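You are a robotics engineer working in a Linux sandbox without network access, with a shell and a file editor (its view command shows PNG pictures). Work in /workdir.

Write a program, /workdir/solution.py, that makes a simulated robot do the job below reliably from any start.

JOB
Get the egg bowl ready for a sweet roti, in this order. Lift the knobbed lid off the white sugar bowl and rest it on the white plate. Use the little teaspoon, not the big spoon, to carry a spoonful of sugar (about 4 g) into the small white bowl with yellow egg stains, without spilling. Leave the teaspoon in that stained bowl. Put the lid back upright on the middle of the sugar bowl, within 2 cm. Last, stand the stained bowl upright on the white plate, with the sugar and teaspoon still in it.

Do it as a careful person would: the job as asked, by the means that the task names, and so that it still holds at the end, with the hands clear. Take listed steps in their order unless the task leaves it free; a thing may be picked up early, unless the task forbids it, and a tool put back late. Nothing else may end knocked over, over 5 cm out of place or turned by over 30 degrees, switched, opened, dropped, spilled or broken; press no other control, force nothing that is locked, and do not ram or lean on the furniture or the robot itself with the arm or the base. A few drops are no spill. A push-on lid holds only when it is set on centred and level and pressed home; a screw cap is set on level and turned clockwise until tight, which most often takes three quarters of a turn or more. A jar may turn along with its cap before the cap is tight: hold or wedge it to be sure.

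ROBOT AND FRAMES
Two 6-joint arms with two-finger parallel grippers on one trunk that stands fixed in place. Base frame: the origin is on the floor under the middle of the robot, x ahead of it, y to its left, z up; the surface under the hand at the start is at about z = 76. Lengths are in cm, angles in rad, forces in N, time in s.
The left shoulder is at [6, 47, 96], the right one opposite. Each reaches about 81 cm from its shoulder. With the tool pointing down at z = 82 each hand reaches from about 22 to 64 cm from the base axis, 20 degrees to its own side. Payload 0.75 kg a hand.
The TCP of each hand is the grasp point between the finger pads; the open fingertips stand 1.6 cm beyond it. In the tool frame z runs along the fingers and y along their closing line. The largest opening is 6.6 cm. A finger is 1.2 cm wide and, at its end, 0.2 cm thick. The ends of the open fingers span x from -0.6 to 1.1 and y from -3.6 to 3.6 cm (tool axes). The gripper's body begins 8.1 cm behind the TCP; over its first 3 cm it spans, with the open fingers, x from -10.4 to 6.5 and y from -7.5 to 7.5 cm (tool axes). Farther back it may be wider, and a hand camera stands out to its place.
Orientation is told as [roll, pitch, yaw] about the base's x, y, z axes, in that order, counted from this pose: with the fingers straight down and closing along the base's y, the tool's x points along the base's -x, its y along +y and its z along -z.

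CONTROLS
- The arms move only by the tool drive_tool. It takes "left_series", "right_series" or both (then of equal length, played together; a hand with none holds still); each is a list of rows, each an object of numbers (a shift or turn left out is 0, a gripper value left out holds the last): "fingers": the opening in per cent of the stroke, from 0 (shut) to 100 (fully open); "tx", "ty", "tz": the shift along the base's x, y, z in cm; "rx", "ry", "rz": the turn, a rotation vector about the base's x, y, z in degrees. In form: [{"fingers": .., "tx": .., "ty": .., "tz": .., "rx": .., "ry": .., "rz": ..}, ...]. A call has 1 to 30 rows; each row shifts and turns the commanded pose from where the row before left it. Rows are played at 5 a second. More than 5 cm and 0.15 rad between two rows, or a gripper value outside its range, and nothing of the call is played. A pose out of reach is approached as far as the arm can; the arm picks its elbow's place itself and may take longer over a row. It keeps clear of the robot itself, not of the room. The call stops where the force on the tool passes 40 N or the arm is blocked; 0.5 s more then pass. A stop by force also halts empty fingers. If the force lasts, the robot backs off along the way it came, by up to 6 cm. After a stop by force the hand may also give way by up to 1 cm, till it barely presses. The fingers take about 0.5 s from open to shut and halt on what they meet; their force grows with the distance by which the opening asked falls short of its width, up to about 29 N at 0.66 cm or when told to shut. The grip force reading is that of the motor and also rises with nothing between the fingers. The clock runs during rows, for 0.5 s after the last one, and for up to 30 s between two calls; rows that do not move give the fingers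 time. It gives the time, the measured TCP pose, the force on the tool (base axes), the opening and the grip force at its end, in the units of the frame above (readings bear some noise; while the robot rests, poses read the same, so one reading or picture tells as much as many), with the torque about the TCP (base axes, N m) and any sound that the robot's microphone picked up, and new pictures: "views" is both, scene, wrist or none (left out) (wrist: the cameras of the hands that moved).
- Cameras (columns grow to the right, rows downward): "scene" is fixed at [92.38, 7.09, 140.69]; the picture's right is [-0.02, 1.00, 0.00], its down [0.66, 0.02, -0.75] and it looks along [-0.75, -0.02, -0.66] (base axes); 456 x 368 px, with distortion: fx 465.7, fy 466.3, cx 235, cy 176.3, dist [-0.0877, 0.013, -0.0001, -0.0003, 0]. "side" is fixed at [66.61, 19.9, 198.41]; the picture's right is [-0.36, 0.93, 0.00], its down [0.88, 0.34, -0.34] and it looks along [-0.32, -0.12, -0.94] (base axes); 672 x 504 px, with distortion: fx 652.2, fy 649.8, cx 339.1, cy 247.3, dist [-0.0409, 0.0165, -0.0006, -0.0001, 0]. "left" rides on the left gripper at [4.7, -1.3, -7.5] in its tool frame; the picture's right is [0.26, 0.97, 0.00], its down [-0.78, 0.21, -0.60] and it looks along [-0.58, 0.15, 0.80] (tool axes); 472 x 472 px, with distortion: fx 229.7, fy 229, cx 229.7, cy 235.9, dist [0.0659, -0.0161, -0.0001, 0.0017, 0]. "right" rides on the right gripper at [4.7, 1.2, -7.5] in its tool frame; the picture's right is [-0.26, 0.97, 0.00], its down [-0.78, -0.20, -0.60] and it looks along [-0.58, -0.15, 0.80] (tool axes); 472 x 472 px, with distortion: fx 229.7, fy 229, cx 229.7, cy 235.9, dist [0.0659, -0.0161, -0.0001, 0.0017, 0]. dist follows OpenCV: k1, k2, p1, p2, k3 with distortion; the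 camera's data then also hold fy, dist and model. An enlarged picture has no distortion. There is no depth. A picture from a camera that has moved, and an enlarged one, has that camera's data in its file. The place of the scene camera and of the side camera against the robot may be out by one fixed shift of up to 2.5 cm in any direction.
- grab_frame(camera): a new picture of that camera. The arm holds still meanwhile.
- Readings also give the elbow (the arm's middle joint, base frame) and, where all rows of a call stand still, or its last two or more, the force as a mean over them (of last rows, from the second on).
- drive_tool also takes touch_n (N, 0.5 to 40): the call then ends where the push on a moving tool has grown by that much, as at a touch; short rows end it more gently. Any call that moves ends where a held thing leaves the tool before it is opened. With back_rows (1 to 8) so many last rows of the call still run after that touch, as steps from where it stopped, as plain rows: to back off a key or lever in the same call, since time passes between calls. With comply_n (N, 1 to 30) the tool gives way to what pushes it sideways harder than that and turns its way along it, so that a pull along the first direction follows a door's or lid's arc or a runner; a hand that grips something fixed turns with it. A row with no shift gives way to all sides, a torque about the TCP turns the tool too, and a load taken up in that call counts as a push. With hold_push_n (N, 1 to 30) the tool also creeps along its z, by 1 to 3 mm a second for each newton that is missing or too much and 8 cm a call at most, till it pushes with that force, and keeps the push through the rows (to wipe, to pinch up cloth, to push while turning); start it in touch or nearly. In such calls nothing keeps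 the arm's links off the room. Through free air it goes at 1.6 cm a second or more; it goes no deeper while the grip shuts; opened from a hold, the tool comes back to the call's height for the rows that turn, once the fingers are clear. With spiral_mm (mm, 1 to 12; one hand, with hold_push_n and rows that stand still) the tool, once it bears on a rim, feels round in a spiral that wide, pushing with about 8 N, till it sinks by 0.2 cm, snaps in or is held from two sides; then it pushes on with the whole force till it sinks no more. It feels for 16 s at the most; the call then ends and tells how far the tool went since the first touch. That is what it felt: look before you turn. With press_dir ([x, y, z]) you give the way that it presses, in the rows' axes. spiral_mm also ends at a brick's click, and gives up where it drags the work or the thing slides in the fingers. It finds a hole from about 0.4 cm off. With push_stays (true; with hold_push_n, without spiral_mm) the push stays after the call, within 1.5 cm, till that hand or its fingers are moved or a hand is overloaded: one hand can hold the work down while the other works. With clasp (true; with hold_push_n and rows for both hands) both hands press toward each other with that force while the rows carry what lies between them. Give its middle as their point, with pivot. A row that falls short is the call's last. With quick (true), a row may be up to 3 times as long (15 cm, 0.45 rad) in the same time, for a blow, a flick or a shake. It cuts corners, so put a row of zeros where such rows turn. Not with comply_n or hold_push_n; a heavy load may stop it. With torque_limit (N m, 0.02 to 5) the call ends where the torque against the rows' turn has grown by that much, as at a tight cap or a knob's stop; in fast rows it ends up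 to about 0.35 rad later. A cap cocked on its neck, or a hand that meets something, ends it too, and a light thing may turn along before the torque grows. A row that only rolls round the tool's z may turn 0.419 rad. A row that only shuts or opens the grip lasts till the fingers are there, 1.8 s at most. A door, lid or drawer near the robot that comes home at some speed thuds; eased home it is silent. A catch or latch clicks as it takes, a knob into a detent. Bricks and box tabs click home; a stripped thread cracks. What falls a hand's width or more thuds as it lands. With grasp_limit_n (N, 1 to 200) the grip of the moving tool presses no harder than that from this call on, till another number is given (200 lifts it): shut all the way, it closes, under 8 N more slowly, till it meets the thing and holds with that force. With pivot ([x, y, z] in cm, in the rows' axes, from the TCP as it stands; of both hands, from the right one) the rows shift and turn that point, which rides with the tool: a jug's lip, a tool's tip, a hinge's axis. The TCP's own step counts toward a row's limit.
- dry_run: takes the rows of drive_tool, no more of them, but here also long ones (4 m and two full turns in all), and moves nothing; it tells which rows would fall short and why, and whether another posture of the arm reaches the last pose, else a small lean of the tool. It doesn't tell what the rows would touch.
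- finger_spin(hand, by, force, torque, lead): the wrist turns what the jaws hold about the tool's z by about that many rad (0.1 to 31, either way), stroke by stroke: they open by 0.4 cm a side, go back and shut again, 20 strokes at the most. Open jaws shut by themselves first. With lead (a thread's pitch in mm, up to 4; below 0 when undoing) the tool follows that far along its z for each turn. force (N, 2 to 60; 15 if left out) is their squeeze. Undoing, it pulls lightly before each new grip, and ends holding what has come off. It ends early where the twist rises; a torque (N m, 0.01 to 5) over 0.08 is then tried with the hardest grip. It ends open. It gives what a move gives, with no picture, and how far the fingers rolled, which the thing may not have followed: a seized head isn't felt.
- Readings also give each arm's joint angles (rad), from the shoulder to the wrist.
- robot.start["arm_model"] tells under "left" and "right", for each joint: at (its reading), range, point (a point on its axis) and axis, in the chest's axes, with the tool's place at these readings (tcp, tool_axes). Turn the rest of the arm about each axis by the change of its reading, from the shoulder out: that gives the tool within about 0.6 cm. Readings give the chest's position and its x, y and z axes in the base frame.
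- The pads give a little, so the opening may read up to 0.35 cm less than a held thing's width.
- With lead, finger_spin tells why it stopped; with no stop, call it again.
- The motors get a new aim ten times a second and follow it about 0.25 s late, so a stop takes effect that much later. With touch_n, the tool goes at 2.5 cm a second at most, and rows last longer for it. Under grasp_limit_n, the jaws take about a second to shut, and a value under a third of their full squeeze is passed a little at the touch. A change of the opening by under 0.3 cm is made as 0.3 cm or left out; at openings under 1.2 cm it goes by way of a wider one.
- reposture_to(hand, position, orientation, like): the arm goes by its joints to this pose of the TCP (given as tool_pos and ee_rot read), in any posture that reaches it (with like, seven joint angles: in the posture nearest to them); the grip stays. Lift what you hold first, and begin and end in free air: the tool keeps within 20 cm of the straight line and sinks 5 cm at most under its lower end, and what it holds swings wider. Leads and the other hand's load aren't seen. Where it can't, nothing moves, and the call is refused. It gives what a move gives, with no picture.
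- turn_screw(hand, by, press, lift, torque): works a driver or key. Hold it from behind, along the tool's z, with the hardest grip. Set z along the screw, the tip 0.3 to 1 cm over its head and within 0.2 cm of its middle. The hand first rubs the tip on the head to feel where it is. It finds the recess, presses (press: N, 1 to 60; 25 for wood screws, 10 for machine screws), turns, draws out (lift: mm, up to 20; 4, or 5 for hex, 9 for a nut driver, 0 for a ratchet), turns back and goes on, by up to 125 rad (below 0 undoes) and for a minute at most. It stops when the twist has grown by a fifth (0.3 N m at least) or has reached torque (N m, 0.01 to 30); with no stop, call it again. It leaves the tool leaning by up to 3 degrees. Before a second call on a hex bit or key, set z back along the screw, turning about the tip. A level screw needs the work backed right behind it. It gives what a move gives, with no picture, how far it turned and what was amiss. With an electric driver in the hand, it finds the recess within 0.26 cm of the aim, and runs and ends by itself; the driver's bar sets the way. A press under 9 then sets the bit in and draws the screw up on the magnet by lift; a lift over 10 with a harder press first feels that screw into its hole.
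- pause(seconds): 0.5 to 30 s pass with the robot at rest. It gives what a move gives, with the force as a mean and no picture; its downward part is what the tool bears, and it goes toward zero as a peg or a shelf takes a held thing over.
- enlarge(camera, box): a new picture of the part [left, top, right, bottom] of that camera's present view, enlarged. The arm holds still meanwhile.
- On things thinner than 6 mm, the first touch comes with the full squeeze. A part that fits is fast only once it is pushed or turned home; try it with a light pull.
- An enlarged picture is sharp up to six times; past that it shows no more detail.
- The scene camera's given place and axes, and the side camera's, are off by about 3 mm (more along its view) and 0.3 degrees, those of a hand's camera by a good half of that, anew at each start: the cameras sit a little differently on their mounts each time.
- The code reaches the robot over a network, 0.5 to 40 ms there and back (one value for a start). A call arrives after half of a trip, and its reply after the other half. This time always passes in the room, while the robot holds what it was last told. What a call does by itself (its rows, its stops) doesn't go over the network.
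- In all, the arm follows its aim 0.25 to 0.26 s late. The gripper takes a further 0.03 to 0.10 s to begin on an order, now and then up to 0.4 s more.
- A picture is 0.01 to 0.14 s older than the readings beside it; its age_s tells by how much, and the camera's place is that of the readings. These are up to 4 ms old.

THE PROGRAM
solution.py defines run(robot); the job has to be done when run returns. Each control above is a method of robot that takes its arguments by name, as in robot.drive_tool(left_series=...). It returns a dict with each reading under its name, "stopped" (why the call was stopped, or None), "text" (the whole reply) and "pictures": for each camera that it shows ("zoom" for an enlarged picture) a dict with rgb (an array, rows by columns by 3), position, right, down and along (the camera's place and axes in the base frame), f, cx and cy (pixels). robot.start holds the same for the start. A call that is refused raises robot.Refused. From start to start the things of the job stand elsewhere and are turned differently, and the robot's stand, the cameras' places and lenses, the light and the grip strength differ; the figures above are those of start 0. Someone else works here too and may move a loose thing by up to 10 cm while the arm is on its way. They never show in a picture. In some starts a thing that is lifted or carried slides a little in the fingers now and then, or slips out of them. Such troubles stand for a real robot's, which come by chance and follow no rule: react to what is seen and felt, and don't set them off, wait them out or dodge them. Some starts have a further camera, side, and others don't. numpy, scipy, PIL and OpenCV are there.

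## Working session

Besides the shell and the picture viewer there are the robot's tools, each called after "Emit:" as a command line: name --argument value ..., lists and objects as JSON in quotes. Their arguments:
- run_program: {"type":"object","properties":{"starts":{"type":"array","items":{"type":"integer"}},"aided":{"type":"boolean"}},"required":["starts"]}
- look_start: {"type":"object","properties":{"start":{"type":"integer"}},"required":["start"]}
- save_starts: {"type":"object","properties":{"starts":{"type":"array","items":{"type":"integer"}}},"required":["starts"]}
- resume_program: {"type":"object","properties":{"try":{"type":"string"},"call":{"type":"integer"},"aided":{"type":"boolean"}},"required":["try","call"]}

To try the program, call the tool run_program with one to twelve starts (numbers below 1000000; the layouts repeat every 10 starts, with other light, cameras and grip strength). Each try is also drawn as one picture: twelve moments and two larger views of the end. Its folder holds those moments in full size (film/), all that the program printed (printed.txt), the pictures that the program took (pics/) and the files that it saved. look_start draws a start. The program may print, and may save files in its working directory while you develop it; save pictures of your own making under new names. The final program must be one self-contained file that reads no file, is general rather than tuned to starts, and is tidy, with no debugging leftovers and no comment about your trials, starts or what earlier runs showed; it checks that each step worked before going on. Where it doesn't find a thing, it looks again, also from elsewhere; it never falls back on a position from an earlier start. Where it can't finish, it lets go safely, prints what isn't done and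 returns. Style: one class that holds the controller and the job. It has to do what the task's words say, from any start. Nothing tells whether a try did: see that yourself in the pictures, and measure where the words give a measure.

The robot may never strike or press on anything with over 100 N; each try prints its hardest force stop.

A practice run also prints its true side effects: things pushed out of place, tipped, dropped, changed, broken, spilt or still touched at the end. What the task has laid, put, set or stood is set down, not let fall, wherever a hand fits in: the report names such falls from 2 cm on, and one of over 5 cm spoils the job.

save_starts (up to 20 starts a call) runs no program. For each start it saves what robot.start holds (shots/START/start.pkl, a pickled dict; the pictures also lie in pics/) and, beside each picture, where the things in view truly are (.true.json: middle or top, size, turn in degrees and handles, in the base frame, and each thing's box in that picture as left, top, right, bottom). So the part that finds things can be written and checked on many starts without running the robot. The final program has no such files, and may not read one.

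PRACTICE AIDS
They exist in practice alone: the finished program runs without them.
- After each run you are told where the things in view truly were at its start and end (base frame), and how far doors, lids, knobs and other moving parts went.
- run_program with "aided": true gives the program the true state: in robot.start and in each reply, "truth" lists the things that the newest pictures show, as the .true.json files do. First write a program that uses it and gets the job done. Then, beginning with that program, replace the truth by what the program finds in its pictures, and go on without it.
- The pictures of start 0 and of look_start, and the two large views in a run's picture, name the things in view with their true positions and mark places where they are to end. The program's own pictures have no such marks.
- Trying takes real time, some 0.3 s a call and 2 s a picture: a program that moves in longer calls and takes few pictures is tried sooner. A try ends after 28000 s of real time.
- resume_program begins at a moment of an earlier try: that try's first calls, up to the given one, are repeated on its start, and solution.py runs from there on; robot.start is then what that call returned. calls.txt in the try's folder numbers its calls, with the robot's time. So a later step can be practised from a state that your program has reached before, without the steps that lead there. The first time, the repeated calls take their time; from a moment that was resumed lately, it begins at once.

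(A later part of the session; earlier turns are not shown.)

```bash
cd /workdir && sed -n 860,1300p core.py
```

```text
        The view notes those that it should show as `plain`, and those of them that are not there as `missing`.
        """
        names, view.plain, view.missing = list(self.things), set(), set()
        while names:
            fit = self.patient_fit(view, names)
            if fit is None:
                break
            view.plain |= {name for name in names if fit.points[name] > 30}
            astray = [name for name in names if fit.points[name] > 10 and fit.match[name] < .28]
            if not astray:
                seen = {name for name in names if fit.points[name] > 15 and fit.match[name] > SURE[name]}
                if seen:
                    self.accept(fit)
                    self.just_seen |= seen & view.plain
                    for name in set(names) - self.just_seen:
                        if fit.points[name] > 15:
                            self.unsettle(name)
                if view.camera in HANDS and any(self.things[name].holder not in HANDS for name in seen):
                    self.arms[view.camera].sighted = True
                return seen
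            view.missing |= view.plain.intersection(astray)
            names = [name for name in names if name not in astray]
        return set()

    def hideouts(self, name, anywhere):
        """Where a thing may be: (its pose there, round which point, how far off, how unsure, on what)."""
        flat, askew = [.4, .4, .01, 0, 0, 0], [.4, .4, .3, .08, .08, 0]
        if name == "spoon":
            flat, askew = 2 * LYING + [0, .1, 0, 0, 0, 0], 2 * LEANING
        base = shift(z=-FOOT[name])
        if anywhere:
            return [(base, WORK_MIDDLE, 40, flat, None)]
        last = upright(self.frame(name))
        base = turn(z=bearing(last[:, 0])) @ base
        places = [(base, np.r_[last[:2, 3], TABLE], 16, flat, None)]
        if name in ("lid", "bowl"):
            places.append((shift(z=SEAT["plate"]) @ base, self.where("plate"), 2, flat, "plate"))
            places.append((shift(z=1.3) @ base, self.where("plate"), 6, askew, "plate"))
        if name == "lid":
            places.append((np.eye(4), self.where("pot"), 1, askew, "pot"))
        if name == "spoon":
            places += [(spoon_pose((0, 0, 0), 0, *LEANS[vessel]), self.where(vessel), 1, askew, vessel) for vessel in LEANS
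                       if np.linalg.norm((self.where(name, (3, 0, 0)) - self.where(vessel))[:2]) < 6]
        return places

    @contextmanager
    def supposing(self, state=None):
        """Work with a state, and leave the estimate as it was."""
        before = self.things, self.mean, self.cov
        self.things, self.cov = dict(self.things), self.cov.copy()
        self.mean = (self.mean if state is None else state).copy()
        try:
            yield
        finally:
            self.things, self.mean, self.cov = before

    def try_out(self, view, name, pose, spread, holder=None):
        """Suppose a thing to be near a pose. Returns the share of its outline that then lies on edges, and its pose."""
        with self.supposing():
            self.put(name, pose, spread, holder)
            fit = self.fit(view, [part for part in self.riders(name) if part == name or part in self.shapes])
            if fit is None or fit.sight[name] < .4 or fit.points[name] < (75 if name == "spoon" else 30):
                return None
            self.mean = fit.state
            if name != "spoon" and self.colouring(view, name) < .6:
                return None
            match = sum(fit.match[part] * fit.points[part] for part in fit.match) / sum(fit.points.values())
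            return SimpleNamespace(match=match, merit=match * fit.sight[name] ** .3, state=fit.state,
                                   pose=self.frame(name), spread=spread, holder=holder)

    def spoon_merit(self, view, size, point):
        """How well a spoon of this size, on the table near a point, agrees with a picture's steel and edges."""
        tries = [(score, self.try_out(view, "spoon", place, 2 * LYING))
                 for score, place in self.scan(view, "spoon", size, np.r_[point[:2], TABLE], 3)[:2]]
        return max((score + (tried.match if tried else 0) for score, tried in tries), default=0)

    def shows_whole(self, view, pose):
        """Whether a picture is sharp and wide enough to tell the size of a spoon at this pose."""
        ends = apply(pose, [(-9, 0, 0), (9, 0, 1)])
        return (view.focal[0] > 5 * np.linalg.norm((self.eye(view) - pose)[:3, 3])
                and sample(view.clear, self.pixels(view, ends)).min() > .99 and self.unscreened(view, ends).all())

    def candidates(self, view, name, anywhere):
        """Places at which a picture shows a thing. A spoon on the table must be clearly one, and the little one."""
        for base, middle, reach, spread, holder in self.hideouts(name, anywhere):
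            for score, place in self.scan(view, name, base, middle, reach)[:2 if holder else 4]:
                tried = self.try_out(view, name, place, spread, holder)
                if tried is None or tried.match < FOUND[name]:
                    continue
                if name != "spoon" or holder:
                    yield tried
                elif score > .55 and score + tried.match > 1.15 and self.shows_whole(view, tried.pose):
                    margin = score + tried.match - self.spoon_merit(view, BIG_SPOON, place[:3, 3])
                    tried.merit = .4 * (score + tried.match + margin)
                    if margin > 0:
                        yield tried

    def find(self, view, name, anywhere=False):
        """Search a picture for a thing and take up its new place. Returns whether it was found."""
        with self.supposing():
            self.expect_riders(name)
            best = max(self.candidates(view, name, anywhere), key=lambda tried: tried.merit, default=None)
        if best:
            self.expect_riders(name)
            with self.supposing(best.state):
                local = inverse(self.frame(best.holder)) @ best.pose
            spread = np.maximum(best.spread, [.5, .5, 0, 0, 0, 0] if best.holder else [4, 4, 0, 0, 0, 0])
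            self.put(name, self.frame(best.holder) @ local, spread, best.holder)
            best.state[SLOTS[name]] = 0
            self.accept(self.refine(view, [name], best.state, self.root()))
        return best is not None

    def expect_riders(self, name):
        """Allow for what rests on a thing having shifted; at first the lid is on the pot."""
        for rider in self.riders(name)[1:]:
            self.unsettle(rider, far=True)
        if name == "pot" and "lid" not in self.things:
            self.put("lid", np.eye(4), [.08, .08, .02, .005, .005, 0])
            self.things["lid"].holder = "pot"

    def lookout(self, hand, point, distance=30):
        """Joint angles from which a hand's camera looks at a point, as steeply as the arm's reach allows."""
        ray = np.array([4.7, 0, -7.5]) + distance * np.array([-.26, 0, .965])
        for tilt in np.radians([0, 10, 20, 30, 40, 50]):
            joints = self.solve(hand, self.aim(hand, ray, point, tilt))
            if self.room(hand, joints) > .3:
                return joints
        return None

    def close_ups(self, point, radius=15, besides=None):
        for whole in self.fixed:
            view = whole.camera != besides and self.close_up(whole, point, radius)
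            if view:
                yield view

    def views_of(self, points, besides=None):
        """Pictures of places from wherever they can be had: the fixed cameras, then the free hands."""
        for point in points:
            yield from self.close_ups(point, 17, besides)
        for point in points if len(points) > 1 else points[0] + np.array([(0, 0, 0), (-3, 10, 0), (-3, -10, 0)]):
            for hand in sorted(HANDS, key=lambda hand: np.linalg.norm(point - self.arms[hand].shoulder)):
                joints = self.lookout(hand, point)
                if hand not in (*self.grips, besides) and joints is not None and self.make_way(hand, joints):
                    self.travel(hand, joints)
                    yield self.picture(hand)

    def confirm(self, name, views):
        """Go through pictures until one shows a thing, in its place or elsewhere. Returns whether one did."""
        return any(name in self.observe(view) or name in view.plain - self.held() and self.discover(view, name)
                   for view in views)

    def shows_teaspoon(self, view):
        """Whether a picture shows a spoon where the teaspoon is believed to be, and not rather the big one."""
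        if "spoon" not in self.observe(view):
            return False
        point = self.where("spoon")
        return self.things["spoon"].holder is not None or self.shows_whole(view, self.frame("spoon")) and (
            self.spoon_merit(view, np.eye(4), point) > self.spoon_merit(view, BIG_SPOON, point))

    def discover(self, view, name, anywhere=False):
        """Find a thing in a picture. The teaspoon counts only if another camera then shows it there too."""
        before = dict(self.things), self.mean.copy(), self.cov.copy()
        if not self.find(view, name, anywhere):
            return False
        if name != "spoon" or any(map(self.shows_teaspoon, islice(self.views_of([self.foot(name)], view.camera), 4))):
            return True
        self.things, self.mean, self.cov = before
        return False

    def search(self, name):
        """Look for a thing all over the work area."""
        wide = [] if name == "spoon" else self.close_ups(WORK_MIDDLE, 36)
        for view in chain(wide, self.views_of(WORK_TILES)):
            self.observe(view)
            if self.discover(view, name, anywhere=True):
                return
        raise Setback("the %s was not found" % LABELS[name])

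    def locate(self, name):
        """Make sure where a thing is, and note that there is table under it."""
        if name not in self.things or not self.confirm(name, self.views_of([self.foot(name)])):
            self.search(name)
        if self.things[name].holder is None:
            feet = [(-6.2, 0, 0), (4.2, 0, 0)] if name == "spoon" else [
                apply(turn(z=angle), (.8 * PROFILES[name][1][0], 0, 0)) for angle in np.arange(8) * np.pi / 4]
            self.table_points += list(self.where(name, feet)[:, :2])

    def review(self, view, *needed):
        """Take in a picture, and look closer at what it misses. Returns the things that are not where they were."""
        carried = {part for name in self.held() for part in self.riders(name)}
        before = {name: self.foot(name) for name in self.things if name not in carried}
        seen, gone = self.observe(view), []
        for name in [name for name in before if name in view.missing or name in needed and name not in seen]:
            lacking = name in view.missing and name in needed
            if not self.confirm(name, chain(self.close_ups(before[name], 17), [view])) and lacking:
                gone.append(name)
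        shifts = np.array([self.foot(name) - foot for name, foot in before.items()])
        apart = np.linalg.norm(shifts - np.median(shifts, axis=0), axis=1)
        return gone + [name for name, distance in zip(before, apart)
                       if distance > 1.2 and (name in needed or self.things[name].holder is None)]

    def watch(self, hand, *needed):
        """Look with a hand's camera; nothing may have been moved since the way was planned."""
        for name in self.review(self.picture(hand), *needed):
            raise Setback("the %s is not where it was" % LABELS[name])

    def sight_in(self, hand):
        """Let a hand's camera see known things from well above, which tells where the hand truly is."""
        names = sorted(self.things, key=lambda name: np.linalg.norm(self.where(name) - self.arms[hand].shoulder))
        for name, distance in product(names, (30, 25)):
            joints = self.lookout(hand, self.foot(name), distance)
            if not self.arms[hand].sighted and joints is not None and self.make_way(hand, joints):
                self.travel(hand, joints)
                self.observe(self.picture(hand))
        if not self.arms[hand].sighted:
            raise Setback("the %s hand's camera shows nothing known" % hand)

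    # ------------------------------------------------------------------ planning

    def held(self):
        return {grip.name for grip in self.grips.values()}

    def cloud(self, without=()):
        """Points on the things and on the robot's own deck."""
        return np.vstack([DECK_EDGE, *(apply(self.frame(name), self.surfaces[name])
                                       for name in self.things if name not in without)])

    def clearance(self, hand, keys, opening, touching=()):
        """The least gap round the gripper along joint angles; its fingers may come near the things it is touching."""
        others, everything = self.cloud({*touching, *self.held()}), self.cloud(self.held())
        boxes = [(corners(box), everything) for box in BODY_BOXES]
        boxes += [(corners(box), others) for box in finger_boxes(opening)]
        least = 5.0
        for joints in keys:
            pose = self.forward(hand, joints)
            for (low, high), points in boxes:
                local = apply(inverse(pose), points)
                least = min(least, np.maximum(low - local, local - high).max(1).min())
                if high[2] < -2 or not touching:
                    least = min(least, apply(pose, list(product(*zip(low, high))))[:, 2].min() - TABLE)
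        return least

    def load_gap(self, name, poses):
        """The least gap between a thing at these poses and the other things."""
        tree = cKDTree(self.cloud(self.riders(name)))
        return min(tree.query(apply(pose, self.surfaces[name][::2]), distance_upper_bound=3)[0].min() for pose in poses)

    def ease(self, hand, keys, opening, touching):
        """How comfortable joint angles are, by reach and by clearance; below zero if they will not do."""
        if keys is None or min(self.room(hand, joints) for joints in keys) < .02:
            return -1.0
        gap = self.clearance(hand, keys, opening, touching)
        return -1.0 if gap < .3 else min(.45, *(self.room(hand, joints) for joints in keys)) + .15 * min(gap, 1.5)

    def lid_grasp(self, hand, tilt):
        return self.aim(hand, (.27, 0, .55), self.where("lid", (0, 0, 8.8)), tilt)

    def rim_grasp(self, hand, tilt, spin, swing):
        heading = self.heading(hand, self.where("bowl")) + swing
        wall = self.where("bowl") + apply(turn(z=heading), (-5.42, 0, 4.55))
        return tool_pose(wall, heading, tilt, spin) @ shift(-.27, 0, -1.0)

    def handle_grasp(self, along, tilt, spin=0.0, lean=0.0):
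        """The fingers on the edges of the spoon's handle, rolled partly with it, as deep as the table lets them go."""
        spoon = self.frame("spoon")
        roll = np.arctan2(spoon[2, 1], spoon[2, 2])
        pose = (turn(x=roll) @ shift(along, 0, np.interp(along, SPOON[:, 0], SPOON[:, 2])) @ turn(x=lean - .5 * roll)
                @ tool_pose((0, 0, 0), 0, tilt, spin) @ shift(-.27, 0, -1.2))
        tips = [(x, side * (OPENING["spoon"] / 2 + .2), 1.55) for x in (.8, -.23) for side in (-1, 1)]
        return spoon @ turn(x=-roll) @ pose @ shift(z=apply(pose, tips)[:, 2].min() / -pose[2, 2])

    def approach(self, grasp):
        """Poses on the way to a grasp."""
        return [shift(z=8) @ grasp @ shift(z=-3), grasp @ shift(z=-4), grasp @ shift(z=-1.5), grasp]

    def level(self, hand, held, spin, point, target, pitch=0.0):
        """The outward pose that brings a point of a held thing to a target, the thing level or pitched by so much."""
        up = turn(z=-spin)[:3, :3] @ held[:3, :3] @ [-np.sin(pitch), 0, np.cos(pitch)]
        twist = up[0] * up[1] / (up[0] ** 2 + .02)
        tilt = np.arctan2(-up[0] * np.hypot(1, twist), -up[2])
        return self.aim(hand, apply(held, point), target, tilt, spin + np.arctan(twist))

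    def in_hand(self, hand):
        return inverse(self.tool(hand)) @ self.frame(self.grips[hand].name)

    def standing(self, hand, name, held, spin, foot):
        return self.level(hand, held, spin, (0, 0, FOOT[name]), foot)

    def carrying(self, hand, foot, _=0):
        """The hand's pose in which the lid or the bowl that it holds is upright with its foot at a point."""
        return self.standing(hand, self.grips[hand].name, self.in_hand(hand), self.grips[hand].spin, foot)

    def seat(self, support):
        """The point on which a thing is to stand: on another thing, or as given on the table."""
        return self.where(support, (0, 0, SEAT[support])) if isinstance(support, str) else support

    def plan_move(self, name, support):
        """The easiest way for one hand to take the lid or the bowl and stand it on a support, if there is one."""
        if name == "lid":
            options = [(hand, partial(self.lid_grasp, hand, tilt), 0.0, .1 * tilt)
                       for hand, tilt in product(HANDS, np.radians(np.arange(22, 65, 6)))]
        else:
            options = [(hand, partial(self.rim_grasp, hand, tilt, spin, swing), spin,
                        1.5 * tilt + .2 * abs(swing) + .03 * (spin * MIRROR[hand][0] > 0))
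                       for hand, tilt, spin, swing in product(HANDS, np.radians([18, 25, 32]), (np.pi / 2, -np.pi / 2),
                                                              (0, .6, -.6))]
        best = None
        for hand, grasp, spin, cost in options:
            held = inverse(grasp()) @ self.frame(name)
            down = self.joint_path(hand, [self.standing(hand, name, held, spin, self.seat(support))])
            pick = self.joint_path(hand, self.approach(grasp()))
            ease = self.ease(hand, down and pick and pick + down, OPENING[name], (name, *self.supports(name, support)))
            if ease > 0 and (best is None or ease - cost > best[0]):
                best = ease - cost, hand, grasp, spin
        return best and best[1:]

    def supports(self, name, support):
        return [other for other in (self.things[name].holder, support) if isinstance(other, str)]

    def inland(self, point):
        """How far a point lies inside the part of the table on which things were seen to stand."""
        return cv2.pointPolygonTest(cv2.convexHull(np.array(self.table_points, np.float32)), point[:2], True)

    def free_spots(self, name, radius):
        """Points of the table that are well clear of the other things."""
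        tree = cKDTree(self.cloud(self.riders(name))[:, :2])
        spots = (np.array([x, y, TABLE]) for x, y in product(np.arange(24, 62, 1.5), np.arange(-36, 40, 1.5)))
        return [spot for spot in spots if self.inland(spot) > -.5 and tree.query(spot[:2])[0] > radius]

    def plan_shift(self, name, *points):
        """A free spot of the table, as near as may be to all these points, and a way to bring a thing there."""
        spots = sorted(self.free_spots(name, {"lid": 5, "bowl": 7}[name]),
                       key=lambda spot: np.linalg.norm(spot - points, axis=1).max())
        for spot in spots[:12]:
            plan = self.plan_move(name, spot)
            if plan:
                return plan, spot
        raise Setback("the %s is out of reach" % LABELS[name])

    # ------------------------------------------------------------------ handling

    def raised(self, hand, joints, height):
        """The same posture with the shoulder lifted until the TCP is about this high."""
        point = self.forward(hand, joints)[:3, 3]
        angle = max(height - point[2], 0) / np.linalg.norm((point - self.arms[hand].shoulder)[:2])
        limits = (self.arms[hand].limits + [.03, -.03]).T + self.offsets(hand)
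        return np.clip(joints + angle * np.array([0, -1, 0, 0, np.cos(joints[3]), 0]), *limits)

    def travel(self, hand, goal):
        """Go to joint angles over the top of everything."""
        start = self.joints(hand)
        far = np.linalg.norm((self.forward(hand, goal) - self.tool(hand))[:2, 3]) > 5
        need = min(2.5, self.clearance(hand, [start, goal], 6.6) - .2)
        for height in TABLE + np.array([0, 14, 18, 23, 29])[int(far):]:
            keys = between([start, self.raised(hand, start, height), self.raised(hand, goal, height), goal], .08)
            poses = hand in self.grips and [self.forward(hand, joints) @ self.in_hand(hand) for joints in keys]
            if self.clearance(hand, keys, 6.6) > need and (not poses or self.load_gap(self.grips[hand].name, poses) > 1.5):
                break
        self.go(hand, keys[1:], 4.0)

    def slide(self, hand, pose, speed=1.5, within=2.0, free=True):
        """Go straight to a pose near by."""
        start = self.tool(hand)
        count = int(max(np.linalg.norm((pose - start)[:3, 3]) / 1.5, np.linalg.norm(rotation_between(start, pose)) / .1))
        poses = [blend(start, pose, part) for part in np.linspace(0, 1, count + 2)[1:]]
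        self.go(hand, self.keys(hand, poses), speed, within, free)

    def park(self, hand):
        goal = self.solve(hand, self.outward(hand, np.array([25, -38 * MIRROR[hand][0], 102]), 0))
        if np.abs(goal - self.joints(hand)).max() > .15:
            self.travel(hand, goal)

    def make_way(self, hand, joints=None):
        """Park the other hand if it is free. Returns whether this hand can then go to these joint angles."""
        other = HANDS[hand == "left"]
        if other not in self.grips:
            self.park(other)
        return joints is None or np.linalg.norm((self.forward(hand, joints) - self.tool(other))[:3, 3]) > 22

    def pick(self, hand, name, grasp, spin=0.0):
        """Close in on a thing, looking at each stage, and take it."""
        self.make_way(hand)
        self.sight_in(hand)
        keys = self.joint_path(hand, self.approach(grasp()))
        if keys is None:
            raise Setback("the %s is out of reach" % LABELS[name])
        self.travel(hand, keys[0])
        self.watch(hand, name)
        self.grip(hand, OPENING[name])
        for stage, within in ((1, .35), (2, .18)):
            self.slide(hand, self.approach(grasp())[stage], 2.0, within)
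            self.watch(hand, name)
        if name == "spoon" and self.things[name].holder is None:
            self.touch_down(hand, grasp())
        else:
            self.slide(hand, grasp(), .8, .18)
        tool, pose = self.tool(hand), self.frame(name)
        width = self.grip(hand, 0, 5, SQUEEZE[name])
        if not WIDTHS[name][0] < width < WIDTHS[name][1]:
            self.let_go(hand, OPENING[name])
            raise Setback("the fingers missed the %s" % LABELS[name])
        aside = (inverse(tool) @ grasp())[1, 3]
        self.put(name, self.tool(hand) @ shift(y=-aside) @ inverse(tool) @ pose, np.zeros(6), hand)
        self.loosen(name, [.15, .1, .15, .08 if name == "bowl" else .04, .04, .02], self.tool(hand))
        self.loosen(name, [0, 0, 0, .1 * (name == "spoon"), 0, 0])
        self.grips[hand] = SimpleNamespace(name=name, spin=spin, width=width, for_scooping=False)

    def touch_down(self, hand, pose):
        """Feel for the table with the fingertips near a pose, and end so that they would just clear it when shut."""
        self.slide(hand, shift(z=1) @ pose, 1.0)
        felt = []
        for height in np.arange(.55, -.8, -.22):
            self.slide(hand, shift(z=height) @ pose, .5, free=False)
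            felt.append((self.now[hand + "_wrist_force"][2], self.tool(hand)[2, 3] - pose[2, 3] - height))
            push, lag = np.subtract(felt[-1], np.min(felt, axis=0))
            if push / 5 + lag / .15 > 2:
                break
        height += felt[-1][1] + .08 - OPENING["spoon"] / 2 * abs(pose[2, 1])
        self.slide(hand, shift(z=height) @ pose, .5, free=False)

    def holds(self, hand):
        return self.now[hand + "_gripper_width"] > .4 * self.grips[hand].width

    def check_grip(self, hand):
        if not self.holds(hand):
            raise Setback("the %s slipped out" % LABELS[self.grips[hand].name])

    def let_go(self, hand, opening):
        """Open the fingers, draw them back, and open them fully well above."""
        self.grip(hand, opening)
        self.slide(hand, self.tool(hand) @ shift(z=-3.5), free=False)
        self.go(hand, [self.raised(hand, self.joints(hand), self.tool(hand)[2, 3] + 7)])
        self.grip(hand, 6.6, 1)

    def release(self, hand, pose, spread, holder):
        """Let go of a thing that then lies at about this pose."""
        grip = self.grips.pop(hand)
        self.put(grip.name, pose, spread, holder)
        self.let_go(hand, grip.width + 1.3)

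    def route(self, hand, name, pose_at, goal, near):
```

```bash
cd /workdir && sed -n 1300,1770p core.py
```

```text
    def route(self, hand, name, pose_at, goal, near):
        """Joint angles that carry a thing, as low as is safe, to a little over a goal; None if there is no way.

        pose_at gives the hand's pose from the place of the thing's foot and the part of the way that is gone.
        """
        start, parts = self.foot(name), np.linspace(0, 1, 16)
        held = inverse(self.forward(hand, near)) @ self.frame(name)
        for rise in (1.5, 2.5, 4, 6, 8, 11):
            top = max(start[2], goal[2]) + rise
            across = np.linspace([*start[:2], top], [*goal[:2], top], len(parts))
            up = [pose_at(point, 0) for point in between([start, across[0]], 1.5)[1:]]
            over = [pose_at(point, part) for point, part in zip(across, parts)]
            down = [pose_at(point, 1) for point in between([across[-1], goal + [0, 0, HOVER[name]]], 1.5)]
            if self.load_gap(name, [pose @ held for pose in over]) > 1.2:
                keys = self.joint_path(hand, up + over + down, near)
                if keys and self.clearance(hand, keys[len(up):-len(down)], 1, self.riders(name)) > 1:
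                    return keys
        return None

    def convey(self, hand, pose_at, goal):
        name = self.grips[hand].name
        keys = self.route(hand, name, pose_at, goal, self.joints(hand))
        if keys is None:
            raise Setback("there is no clear way for the %s" % LABELS[name])
        self.go(hand, keys, 2.0)
        self.check_grip(hand)

    def bring(self, hand, foot, speed, within=2.0, free=True):
        self.go(hand, self.keys(hand, [self.carrying(hand, foot)]), speed, within, free)

    def set_down(self, hand, support):
        """Carry the held lid or bowl to a support, lower it until it stands, and let go.

        A lid that comes to rest on the pot's rim is lifted and tried a little to each side.
        """
        name, holder = self.grips[hand].name, support if isinstance(support, str) else None
        self.convey(hand, partial(self.carrying, hand), self.seat(support))
        self.bring(hand, self.seat(support) + [0, 0, 2.5], 1.2, .3)
        self.watch(hand, *filter(None, [holder]))
        for x, y in ((0, 0), (0, 0), (-.25, 0), (.25, 0), (0, -.25), (0, .25)):
            self.bring(hand, self.seat(support) + [x, y, 1.2], 1.2, .3)
            self.watch(hand, *filter(None, [holder]))
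            for view in self.close_ups(self.seat(support), 12):
                self.observe(view)
            self.check_grip(hand)
            self.bring(hand, self.seat(support) + [x, y, .9], .8, .15)
            self.bring(hand, self.seat(support) + [x, y, -.25], .5, free=False)
            perched = holder == "pot" and self.foot(name)[2] - self.seat(support)[2] > .4
            if not perched:
                break
        pose = upright(self.frame(name))
        pose[2, 3] = self.seat(support)[2] - FOOT[name] + .3 * perched
        self.release(hand, pose, [.3, .3, .2, .06, .06, 0] if holder == "pot" else [.4, .4, .05, .01, .01, 0], holder)

    def keys(self, hand, poses):
        keys = self.joint_path(hand, poses, self.joints(hand))
        if keys is None:
            raise Setback("the %s arm does not reach" % hand)
        return keys

    def stands_on(self, name, support, slack=1):
        off = np.linalg.norm((self.foot(name) - self.seat(support)) * [1, 1, 2])
        return off < slack * {"pot": .7, "plate": 2.2}[support] and self.frame(name)[2, 2] > np.cos(slack * .12)

    def move(self, name, support):
        """Stand the lid or the bowl on a support, by way of the table where no one hand reaches both."""
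        for _ in range(4):
            hand, goal = self.things[name].holder, support
            self.locate(support)
            if hand not in HANDS:
                self.locate(name)
                if self.stands_on(name, support):
                    return
                plan = self.plan_move(name, support)
                if plan is None:
                    plan, goal = self.plan_shift(name, *(arm.shoulder for arm in self.arms.values()))
                hand = plan[0]
                self.pick(hand, name, *plan[1:])
            self.set_down(hand, goal)
            self.observe(self.picture(hand))
        raise Setback("the %s does not stand right" % LABELS[name])

    # ------------------------------------------------------------------ the spoon

    def scoop_poses(self, held, path):
        pot = self.where("pot")
        out = turn(z=self.heading("right", pot))
        return [self.level("right", held, 0, SPOON_TIP, pot + apply(out, (ahead, 0, height)), np.radians(pitch))
                for ahead, height, pitch in path]

    def scoop_path(self, held):
        """The steepest way into the sugar that the arm reaches, and how much flatter than the best it is."""
        for flatter in (0, .25, .5, .75, 1):
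            path = SCOOP_STEEP + flatter * (SCOOP_FLAT - SCOOP_STEEP)
            keys = self.joint_path("right", self.scoop_poses(held, [SCOOP_HOVER, *path]))
            if keys and min(self.room("right", joints) for joints in keys) > .1:
                return path, flatter
        return None, 2

    def plan_scoop_grasp(self):
        """The easiest grasp that holds the spoon for scooping as it lies, if there is one, and its ease."""
        best = None, -np.inf
        for tilt in np.radians([42, 48]):
            grasp = partial(self.handle_grasp, -2.8, tilt)
            keys = self.joint_path("right", self.approach(grasp()))
            ease = self.ease("right", keys, OPENING["spoon"], self.riders(self.things["spoon"].holder or "spoon"))
            if ease > .2:
                ease -= tilt + self.scoop_path(inverse(grasp()) @ self.frame("spoon"))[1]
                best = max(best, (grasp, ease), key=lambda option: option[1])
        return best

    def staging_places(self):
        """Poses on the table, the nearest first, in which the spoon would lie ready for scooping; each with its merit."""
        start = self.where("spoon")
        for spot, swing in sorted(product(self.free_spots("spoon", 1.5), (.25, .6, .9, -.25, -.6, -.9, 1.2)),
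                                  key=lambda place: np.linalg.norm(place[0] - start) + 4 * abs(place[1])):
            pose = shift(*spot) @ turn(z=self.heading("right", spot) + swing)
            inland = min(map(self.inland, apply(pose, [(-4, 0, 0), (4.5, 0, 0)])))
            gap = self.load_gap("spoon", [pose]) if inland > -.5 else 0
            if gap > 1.4:
                with self.supposing():
                    self.put("spoon", pose, LYING)
                    grasp, ease = self.plan_scoop_grasp()
                if grasp:
                    yield pose, ease + .04 * min(inland, 2.5) + .05 * min(gap, 3) - .1 * abs(swing)

    def swinging(self, held, swing):
        """The hand's poses along a route on which the spoon, held so and kept level, turns by an angle."""
        first = bearing(self.frame("spoon")[:, 0])
        return lambda point, part: shift(*point) @ turn(z=first + part * swing) @ inverse(held)

    def plan_turn(self, goal):
        """The easiest way for a hand to take the spoon and lay it at a goal, if there is one."""
        start = self.frame("spoon")
        angle = wrap(bearing(goal[:, 0]) - bearing(start[:, 0]))
        for along, lean in ((-.6, 0), (-2.8, 0), (-.6, .2), (-.6, -.2), (-.6, .4), (-.6, -.4), (-5, 0)):
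            options = []
            for hand, tilt, spin, swing in product(HANDS, (0, .3, -.3, .55, -.55), (0, np.pi),
                                                   (angle, angle - 2 * np.pi * np.sign(angle))):
                grasp = partial(self.handle_grasp, along, tilt, spin, lean)
                pose_at = self.swinging(inverse(grasp()) @ start, swing)
                keys = self.joint_path(hand, self.approach(grasp()))
                laid = self.joint_path(hand, [pose_at(goal[:3, 3], 1)])
                ease = self.ease(hand, keys and laid and keys + laid, OPENING["spoon"], ["spoon"])
                if ease > .12:
                    options.append((ease - .2 * abs(tilt) - .02 * abs(swing), hand, grasp, spin, swing, pose_at, keys))
            for _, hand, grasp, spin, swing, pose_at, keys in sorted(options, key=lambda option: -option[0]):
                keys = self.route(hand, "spoon", pose_at, goal[:3, 3], keys[-1])
                if keys and min(self.room(hand, joints) for joints in keys) > .08:
                    return hand, grasp, spin, swing
        return None

    def plan_staging(self):
        """A place where the spoon would lie well and to which a hand can bring it, and how."""
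        for goal, _ in sorted(islice(self.staging_places(), 40), key=lambda place: -place[1])[::7]:
            plan = self.plan_turn(goal)
            if plan:
                return (goal, *plan)
        raise Setback("there is no room to turn the teaspoon round")

    def turn_spoon(self):
        """Take the spoon by its middle and lay it down so that it points away from the right shoulder."""
        goal, hand, grasp, spin, swing = self.plan_staging()
        self.pick(hand, "spoon", grasp, spin)
        self.convey(hand, self.swinging(self.in_hand(hand), swing), goal[:3, 3])
        self.observe(self.picture(hand))
        self.lay_flat(hand, goal[:3, 3])

    def lay_flat(self, hand, spot):
        """Lower the held spoon to a spot of the table under it, and let go."""
        pose_at = self.swinging(self.in_hand(hand), 0)
        self.slide(hand, pose_at(spot + [0, 0, .8], 0), 1.0, .2)
        self.slide(hand, pose_at(spot - [0, 0, .1], 0), .5, free=False)
        pose = upright(self.frame("spoon"))
        pose[2, 3] = TABLE
        self.release(hand, pose, 2 * LYING, None)

    def take_spoon(self):
        for _ in range(3):
            self.locate("spoon")
            grasp = self.plan_scoop_grasp()[0]
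            if grasp:
                self.pick("right", "spoon", grasp)
                self.grips["right"].for_scooping = True
                self.slide("right", shift(z=4) @ self.tool("right"))
                self.check_grip("right")
                return
            self.turn_spoon()
        raise Setback("the teaspoon does not lie well")

    def follow_scoop(self, path, speed, within=2.0, free=True):
        poses = self.scoop_poses(self.in_hand("right"), between(np.array(path) / [1, 1, 8], .5) * [1, 1, 8])
        self.go("right", self.keys("right", poses), speed, within, free)
        self.check_grip("right")

    def look_at_spoon(self, vessel):
        """Make sure of the held spoon and of a vessel under it."""
        before = self.foot(vessel)
        self.observe(self.picture("right"))
        views = list(self.close_ups(self.where("spoon", (4, 0, -2))))
        seen = [self.observe(view) for view in views]
        if not any("spoon" in names for names in seen) and not self.confirm(
                "spoon", chain(views, self.views_of([self.where("spoon", (4, 0, 0))]))):
            raise Setback("the teaspoon is not seen in the fingers")
        if not any(vessel in names for names in seen):
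            self.locate(vessel)
        if np.linalg.norm(self.foot(vessel) - before) > 1:
            raise Setback("the %s is not where it was" % LABELS[vessel])

    def graininess(self):
        """How speckled the front of the spoon's hollow looks, against its brightness, to each camera that sees it."""
        along, across = np.meshgrid(np.arange(-1.6, 1.6, .04), np.arange(-1.4, 1.4, .04))
        points = self.where("spoon", np.dstack([5.3 + along, across, np.ones_like(along)]))
        front, values = np.hypot(along, across / .8) < 1, []
        for view in self.close_ups(points.mean((0, 1)), 6):
            if self.unscreened(view, points[front]).all():
                grey = cv2.GaussianBlur(sample(view.image.mean(2), self.pixels(view, points)), (0, 0), .8)
                speckle = np.sqrt(np.abs(cv2.cornerMinEigenVal(grey, 9)))
                values.append(np.percentile(speckle[front], 35) / (np.median(grey[front]) + 30))
        return values

    def check_load(self):
        """Scoop again if the spoon looks bare; after two such looks, the look is doubted rather than the scoop."""
        if self.bare_looks < 2 and max(self.graininess(), default=1) < .035:
            self.bare_looks += 1
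            self.sugar = "pot"
            raise Setback("there is no sugar on the teaspoon")

    def scoop(self):
        self.locate("pot")
        self.travel("right", self.keys("right", self.scoop_poses(self.in_hand("right"), [(0, 14, 20)]))[0])
        self.watch("right", "pot")
        self.follow_scoop([SCOOP_HOVER], 2.0, .3)
        self.look_at_spoon("pot")
        if abs(self.in_hand("right")[1, 2]) > .25:
            self.grips["right"].for_scooping = False
            raise Setback("the teaspoon sits askew in the fingers")
        path = self.scoop_path(self.in_hand("right"))[0]
        if path is None:
            raise Setback("the sugar bowl is out of reach")
        self.follow_scoop([SCOOP_HOVER, *path[:2]], 1.5, .2)
        self.follow_scoop([*path[1:], *SCOOP_OUT], 1.2, free=False)
        self.sugar = "spoon"
        self.look_at_spoon("pot")
        self.check_load()

    def tipped(self, pitch, roll, back, height):
        """The outward pose that holds the spoon so pitched and rolled, in degrees, over the egg bowl's middle.

        What lies over the middle, at that height, is the point so far back from the spoon's tip.
        """
        held = self.in_hand("right")
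        up = held[:3, :3] @ (turn(y=np.radians(pitch)) @ turn(x=np.radians(roll)))[2, :3]
        return self.aim("right", apply(held, SPOON_TIP - [back, 0, 0]), self.where("bowl") + [0, 0, height],
                        np.arccos(-up[2]), np.arctan2(-up[1], -up[0]))

    def laying(self, roll):
        return [self.tipped(44, roll, 1, height) for height in (3, 2)]

    def plan_pour(self):
        """Joint angles that tip the spoon out over the bowl's middle, and the roll at which to lay it in the bowl."""
        best = None
        for side, lead, roll in product((-1, 1), (2, 1.3, .8), (30, 45, 60, 75)):
            tipping = [self.tipped(40 * part, 78 * side * part ** lead, 2.3, 4.5 + 4.5 * (1 - part) ** 1.6)
                       for part in np.linspace(.1, 1, 10)]
            laying = self.laying(side * roll)
            keys = self.joint_path("right", tipping + laying, self.joints("right"))
            ease = self.ease("right", keys and keys[2::3], 1, ["bowl"])
            if ease > 0:
                ease += .1 * self.room_left_by(laying[-1] @ self.in_hand("right")) - .002 * roll + .02 * lead
                if best is None or ease > best[0]:
                    best = ease, keys[:10], side * roll
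        if best is None:
            raise Setback("the egg bowl is out of reach")
        return best[1:]

    def room_left_by(self, pose):
        """How far the spoon's handle, so posed, would be from the left hand's ways to the pot and to the bowl."""
        shoulder, end = self.arms["left"].shoulder[:2], apply(pose, (-7, 0, 0))[:2]
        ways = np.vstack([self.where(name)[:2] + np.arange(first, 20)[:, None] * unit(shoulder - self.where(name)[:2])
                          for name, first in (("pot", 8), ("bowl", 4))])
        return min(np.linalg.norm(ways - end, axis=1).min(), 10) / 4

    def pour(self):
        """Carry the spoon level to the egg bowl, tip it out there, and lay it in."""
        self.locate("bowl")
        self.pouring_place, held = self.where("bowl"), self.in_hand("right")
        start = np.r_[self.where("spoon", SPOON_TIP)[:2], TABLE + 9]
        goal = self.pouring_place + apply(turn(z=self.heading("right", self.pouring_place)), (2.3, 0, 9))
        poses = [self.level("right", held, 0, SPOON_TIP, point, -.05) for point in between([start, goal], 1.5)]
        if self.sugar == "spoon":
            self.go("right", self.keys("right", poses), 1.3)
        else:
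            self.travel("right", self.keys("right", poses[-1:])[0])
        self.check_grip("right")
        self.look_at_spoon("bowl")
        if self.sugar == "spoon":
            self.check_load()
        keys, roll = self.plan_pour()
        self.sugar = "bowl"
        self.go("right", keys, 1.8)
        self.check_grip("right")
        self.lay_spoon(roll)

    def lay_spoon(self, roll):
        self.look_at_spoon("bowl")
        above, down = self.keys("right", self.laying(roll))
        self.go("right", [above], 2, .2)
        self.go("right", [down], .6, free=False)
        heading = bearing(self.frame("spoon")[:, 0])
        self.release("right", spoon_pose(self.where("bowl"), heading, *LEANS["bowl"]), 2.5 * LEANING, "bowl")

    def add_sugar(self):
        """Bring a spoonful of sugar into the egg bowl and leave the spoon there."""
        for _ in range(3):
            if "right" not in self.grips:
                self.locate("spoon")
                if self.sugar != "pot" and self.things["spoon"].holder == "bowl":
                    return
                if self.sugar == "spoon":
                    self.sugar = "pot"
                self.take_spoon()
            if self.sugar == "pot":
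                self.scoop()
            self.pour()
            self.observe(self.picture("right"))
        raise Setback("the teaspoon does not stay in the egg bowl")

    # ------------------------------------------------------------------ the job

    def survey(self):
        for hand in HANDS:
            self.park(hand)
        for name in ("bowl", "pot", "plate", "spoon"):
            self.locate(name)

    def look_round(self):
        for view in islice(self.close_ups(WORK_MIDDLE, 30), 1):
            self.review(view)

    def put_aside(self, hand):
        """Set a held thing down on the nearest free spot of the table."""
        name = self.grips[hand].name
        here, facing = np.r_[self.foot(name)[:2], TABLE], turn(z=bearing(self.frame(name)[:, 0]))
        pose_at = self.swinging(self.in_hand(hand), 0) if name == "spoon" else partial(self.carrying, hand)
        for spot in sorted([here, *self.free_spots(name, 1)], key=lambda spot: np.linalg.norm(spot - here)):
            pose = shift(*spot) @ facing @ shift(z=-FOOT[name])
            if (self.inland(spot) > -.5 and self.load_gap(name, [pose, shift(z=3) @ pose]) > .7
                    and self.route(hand, name, pose_at, spot, self.joints(hand))):
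                if name != "spoon":
                    return self.set_down(hand, spot)
                self.convey(hand, pose_at, spot)
                return self.lay_flat(hand, spot)
        raise Setback("there is no room for the %s" % LABELS[name])

    def note_fall(self, name):
        """Suppose a thing that has slipped out to lie, more or less upright, on what was under it."""
        pose, holder = upright(self.frame(name)), None
        for support, radius in (("plate", 7.5), ("pot", 2.5)):
            if name != "spoon" and np.linalg.norm((self.foot(name) - self.where(support))[:2]) < radius:
                holder = support
        pose[2, 3] = TABLE + SEAT[holder] - FOOT[name]
        self.put(name, pose, [.8, .8, .3, .08, .08, .1] if holder else [.8, .8, .01, 0, 0, .1], holder)

    def regroup(self):
        """Take stock after a setback: note what has slipped out and look for it, and get the free hands clear."""
        self.now = self.robot.pause(seconds=1)
        lost = [self.grips.pop(hand).name for hand in list(self.grips) if not self.holds(hand)]
        for name in lost:
            self.note_fall(name)
        for hand in HANDS:
            if hand not in self.grips:
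                if self.tool(hand)[2, 3] < TABLE + 13:
                    self.let_go(hand, max(self.now[hand + "_gripper_width"], 2))
                self.grip(hand, 6.6, 1)
                self.park(hand)
            elif self.grips[hand].name == "spoon" and not self.grips[hand].for_scooping:
                self.put_aside(hand)
        for name in lost:
            self.locate(name)

    def attempt(self, step):
        """Do a step, taking stock and trying again after a setback. Returns what stood in its way, if anything."""
        trouble = None
        for _ in range(6):
            try:
                if trouble:
                    self.regroup()
                if self.things:
                    self.look_round()
                return step()
            except (Setback, self.robot.Refused) as setback:
                trouble = str(setback) or "a call was refused"
                print("Setback: %s." % trouble)
        return trouble

    def lower_and_open(self, hand):
        """Bring what a hand holds straight down until it touches, and let go."""
        drop = max(self.foot(self.grips[hand].name)[2] - TABLE, .5)
        self.arms[hand].command = None
        self.now = self.robot.drive_tool(touch_n=8, **{hand + "_series": [{"tz": -drop / 30}] * 30})
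        self.let_go(hand, self.grips.pop(hand).width + 1.3)

    def clear_hands(self):
        for hand in HANDS:
            for way in (self.put_aside, self.lower_and_open):
                with suppress(Setback, self.robot.Refused):
                    if hand in self.grips:
                        way(hand)
            with suppress(Setback, self.robot.Refused):
                self.park(hand)

    def take_back_bowl(self):
        """Stand the egg bowl on the table again, where the right hand reaches into it."""
        hand = self.things["bowl"].holder
        if hand in HANDS:
            self.set_down(hand, "plate")
        self.locate("bowl")
        (hand, *grasp), spot = self.plan_shift("bowl", self.pouring_place)
        self.pick(hand, "bowl", *grasp)
        self.set_down(hand, spot)

    def serve(self):
        """Stand the egg bowl on the plate. Should the teaspoon leave it on the way, put that back and try again."""
        for _ in range(3):
            if self.things["spoon"].holder != "bowl":
                if self.things["bowl"].holder:
                    self.take_back_bowl()
                self.add_sugar()
            self.move("bowl", "plate")
            self.locate("spoon")
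            if self.things["spoon"].holder == "bowl":
                return
        raise Setback("the teaspoon does not stay in the egg bowl")

    def check_result(self):
        if not self.grips:
            self.survey()
            self.locate("lid")
        if not self.stands_on("lid", "pot", slack=2):
            self.move("lid", "pot")
        self.serve()

    def run(self):
        steps = [("find the things", self.survey),
                 ("rest the lid on the plate", partial(self.move, "lid", "plate")),
                 ("carry a spoonful of sugar into the egg bowl and leave the teaspoon there", self.add_sugar),
                 ("put the lid back on the sugar bowl", partial(self.move, "lid", "pot")),
                 ("stand the egg bowl on the plate", self.serve),
                 ("make sure that everything is in its place", self.check_result)]
        for index, (_, step) in enumerate(steps):
            trouble = self.attempt(step)
            if trouble:
                print("Stopped because %s. Not done: %s." % (trouble, "; ".join(text for text, _ in steps[index:])))
                break
        else:
            print("Done.")
        self.clear_hands()


def run(robot):
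    SweetRoti(robot).run()
```

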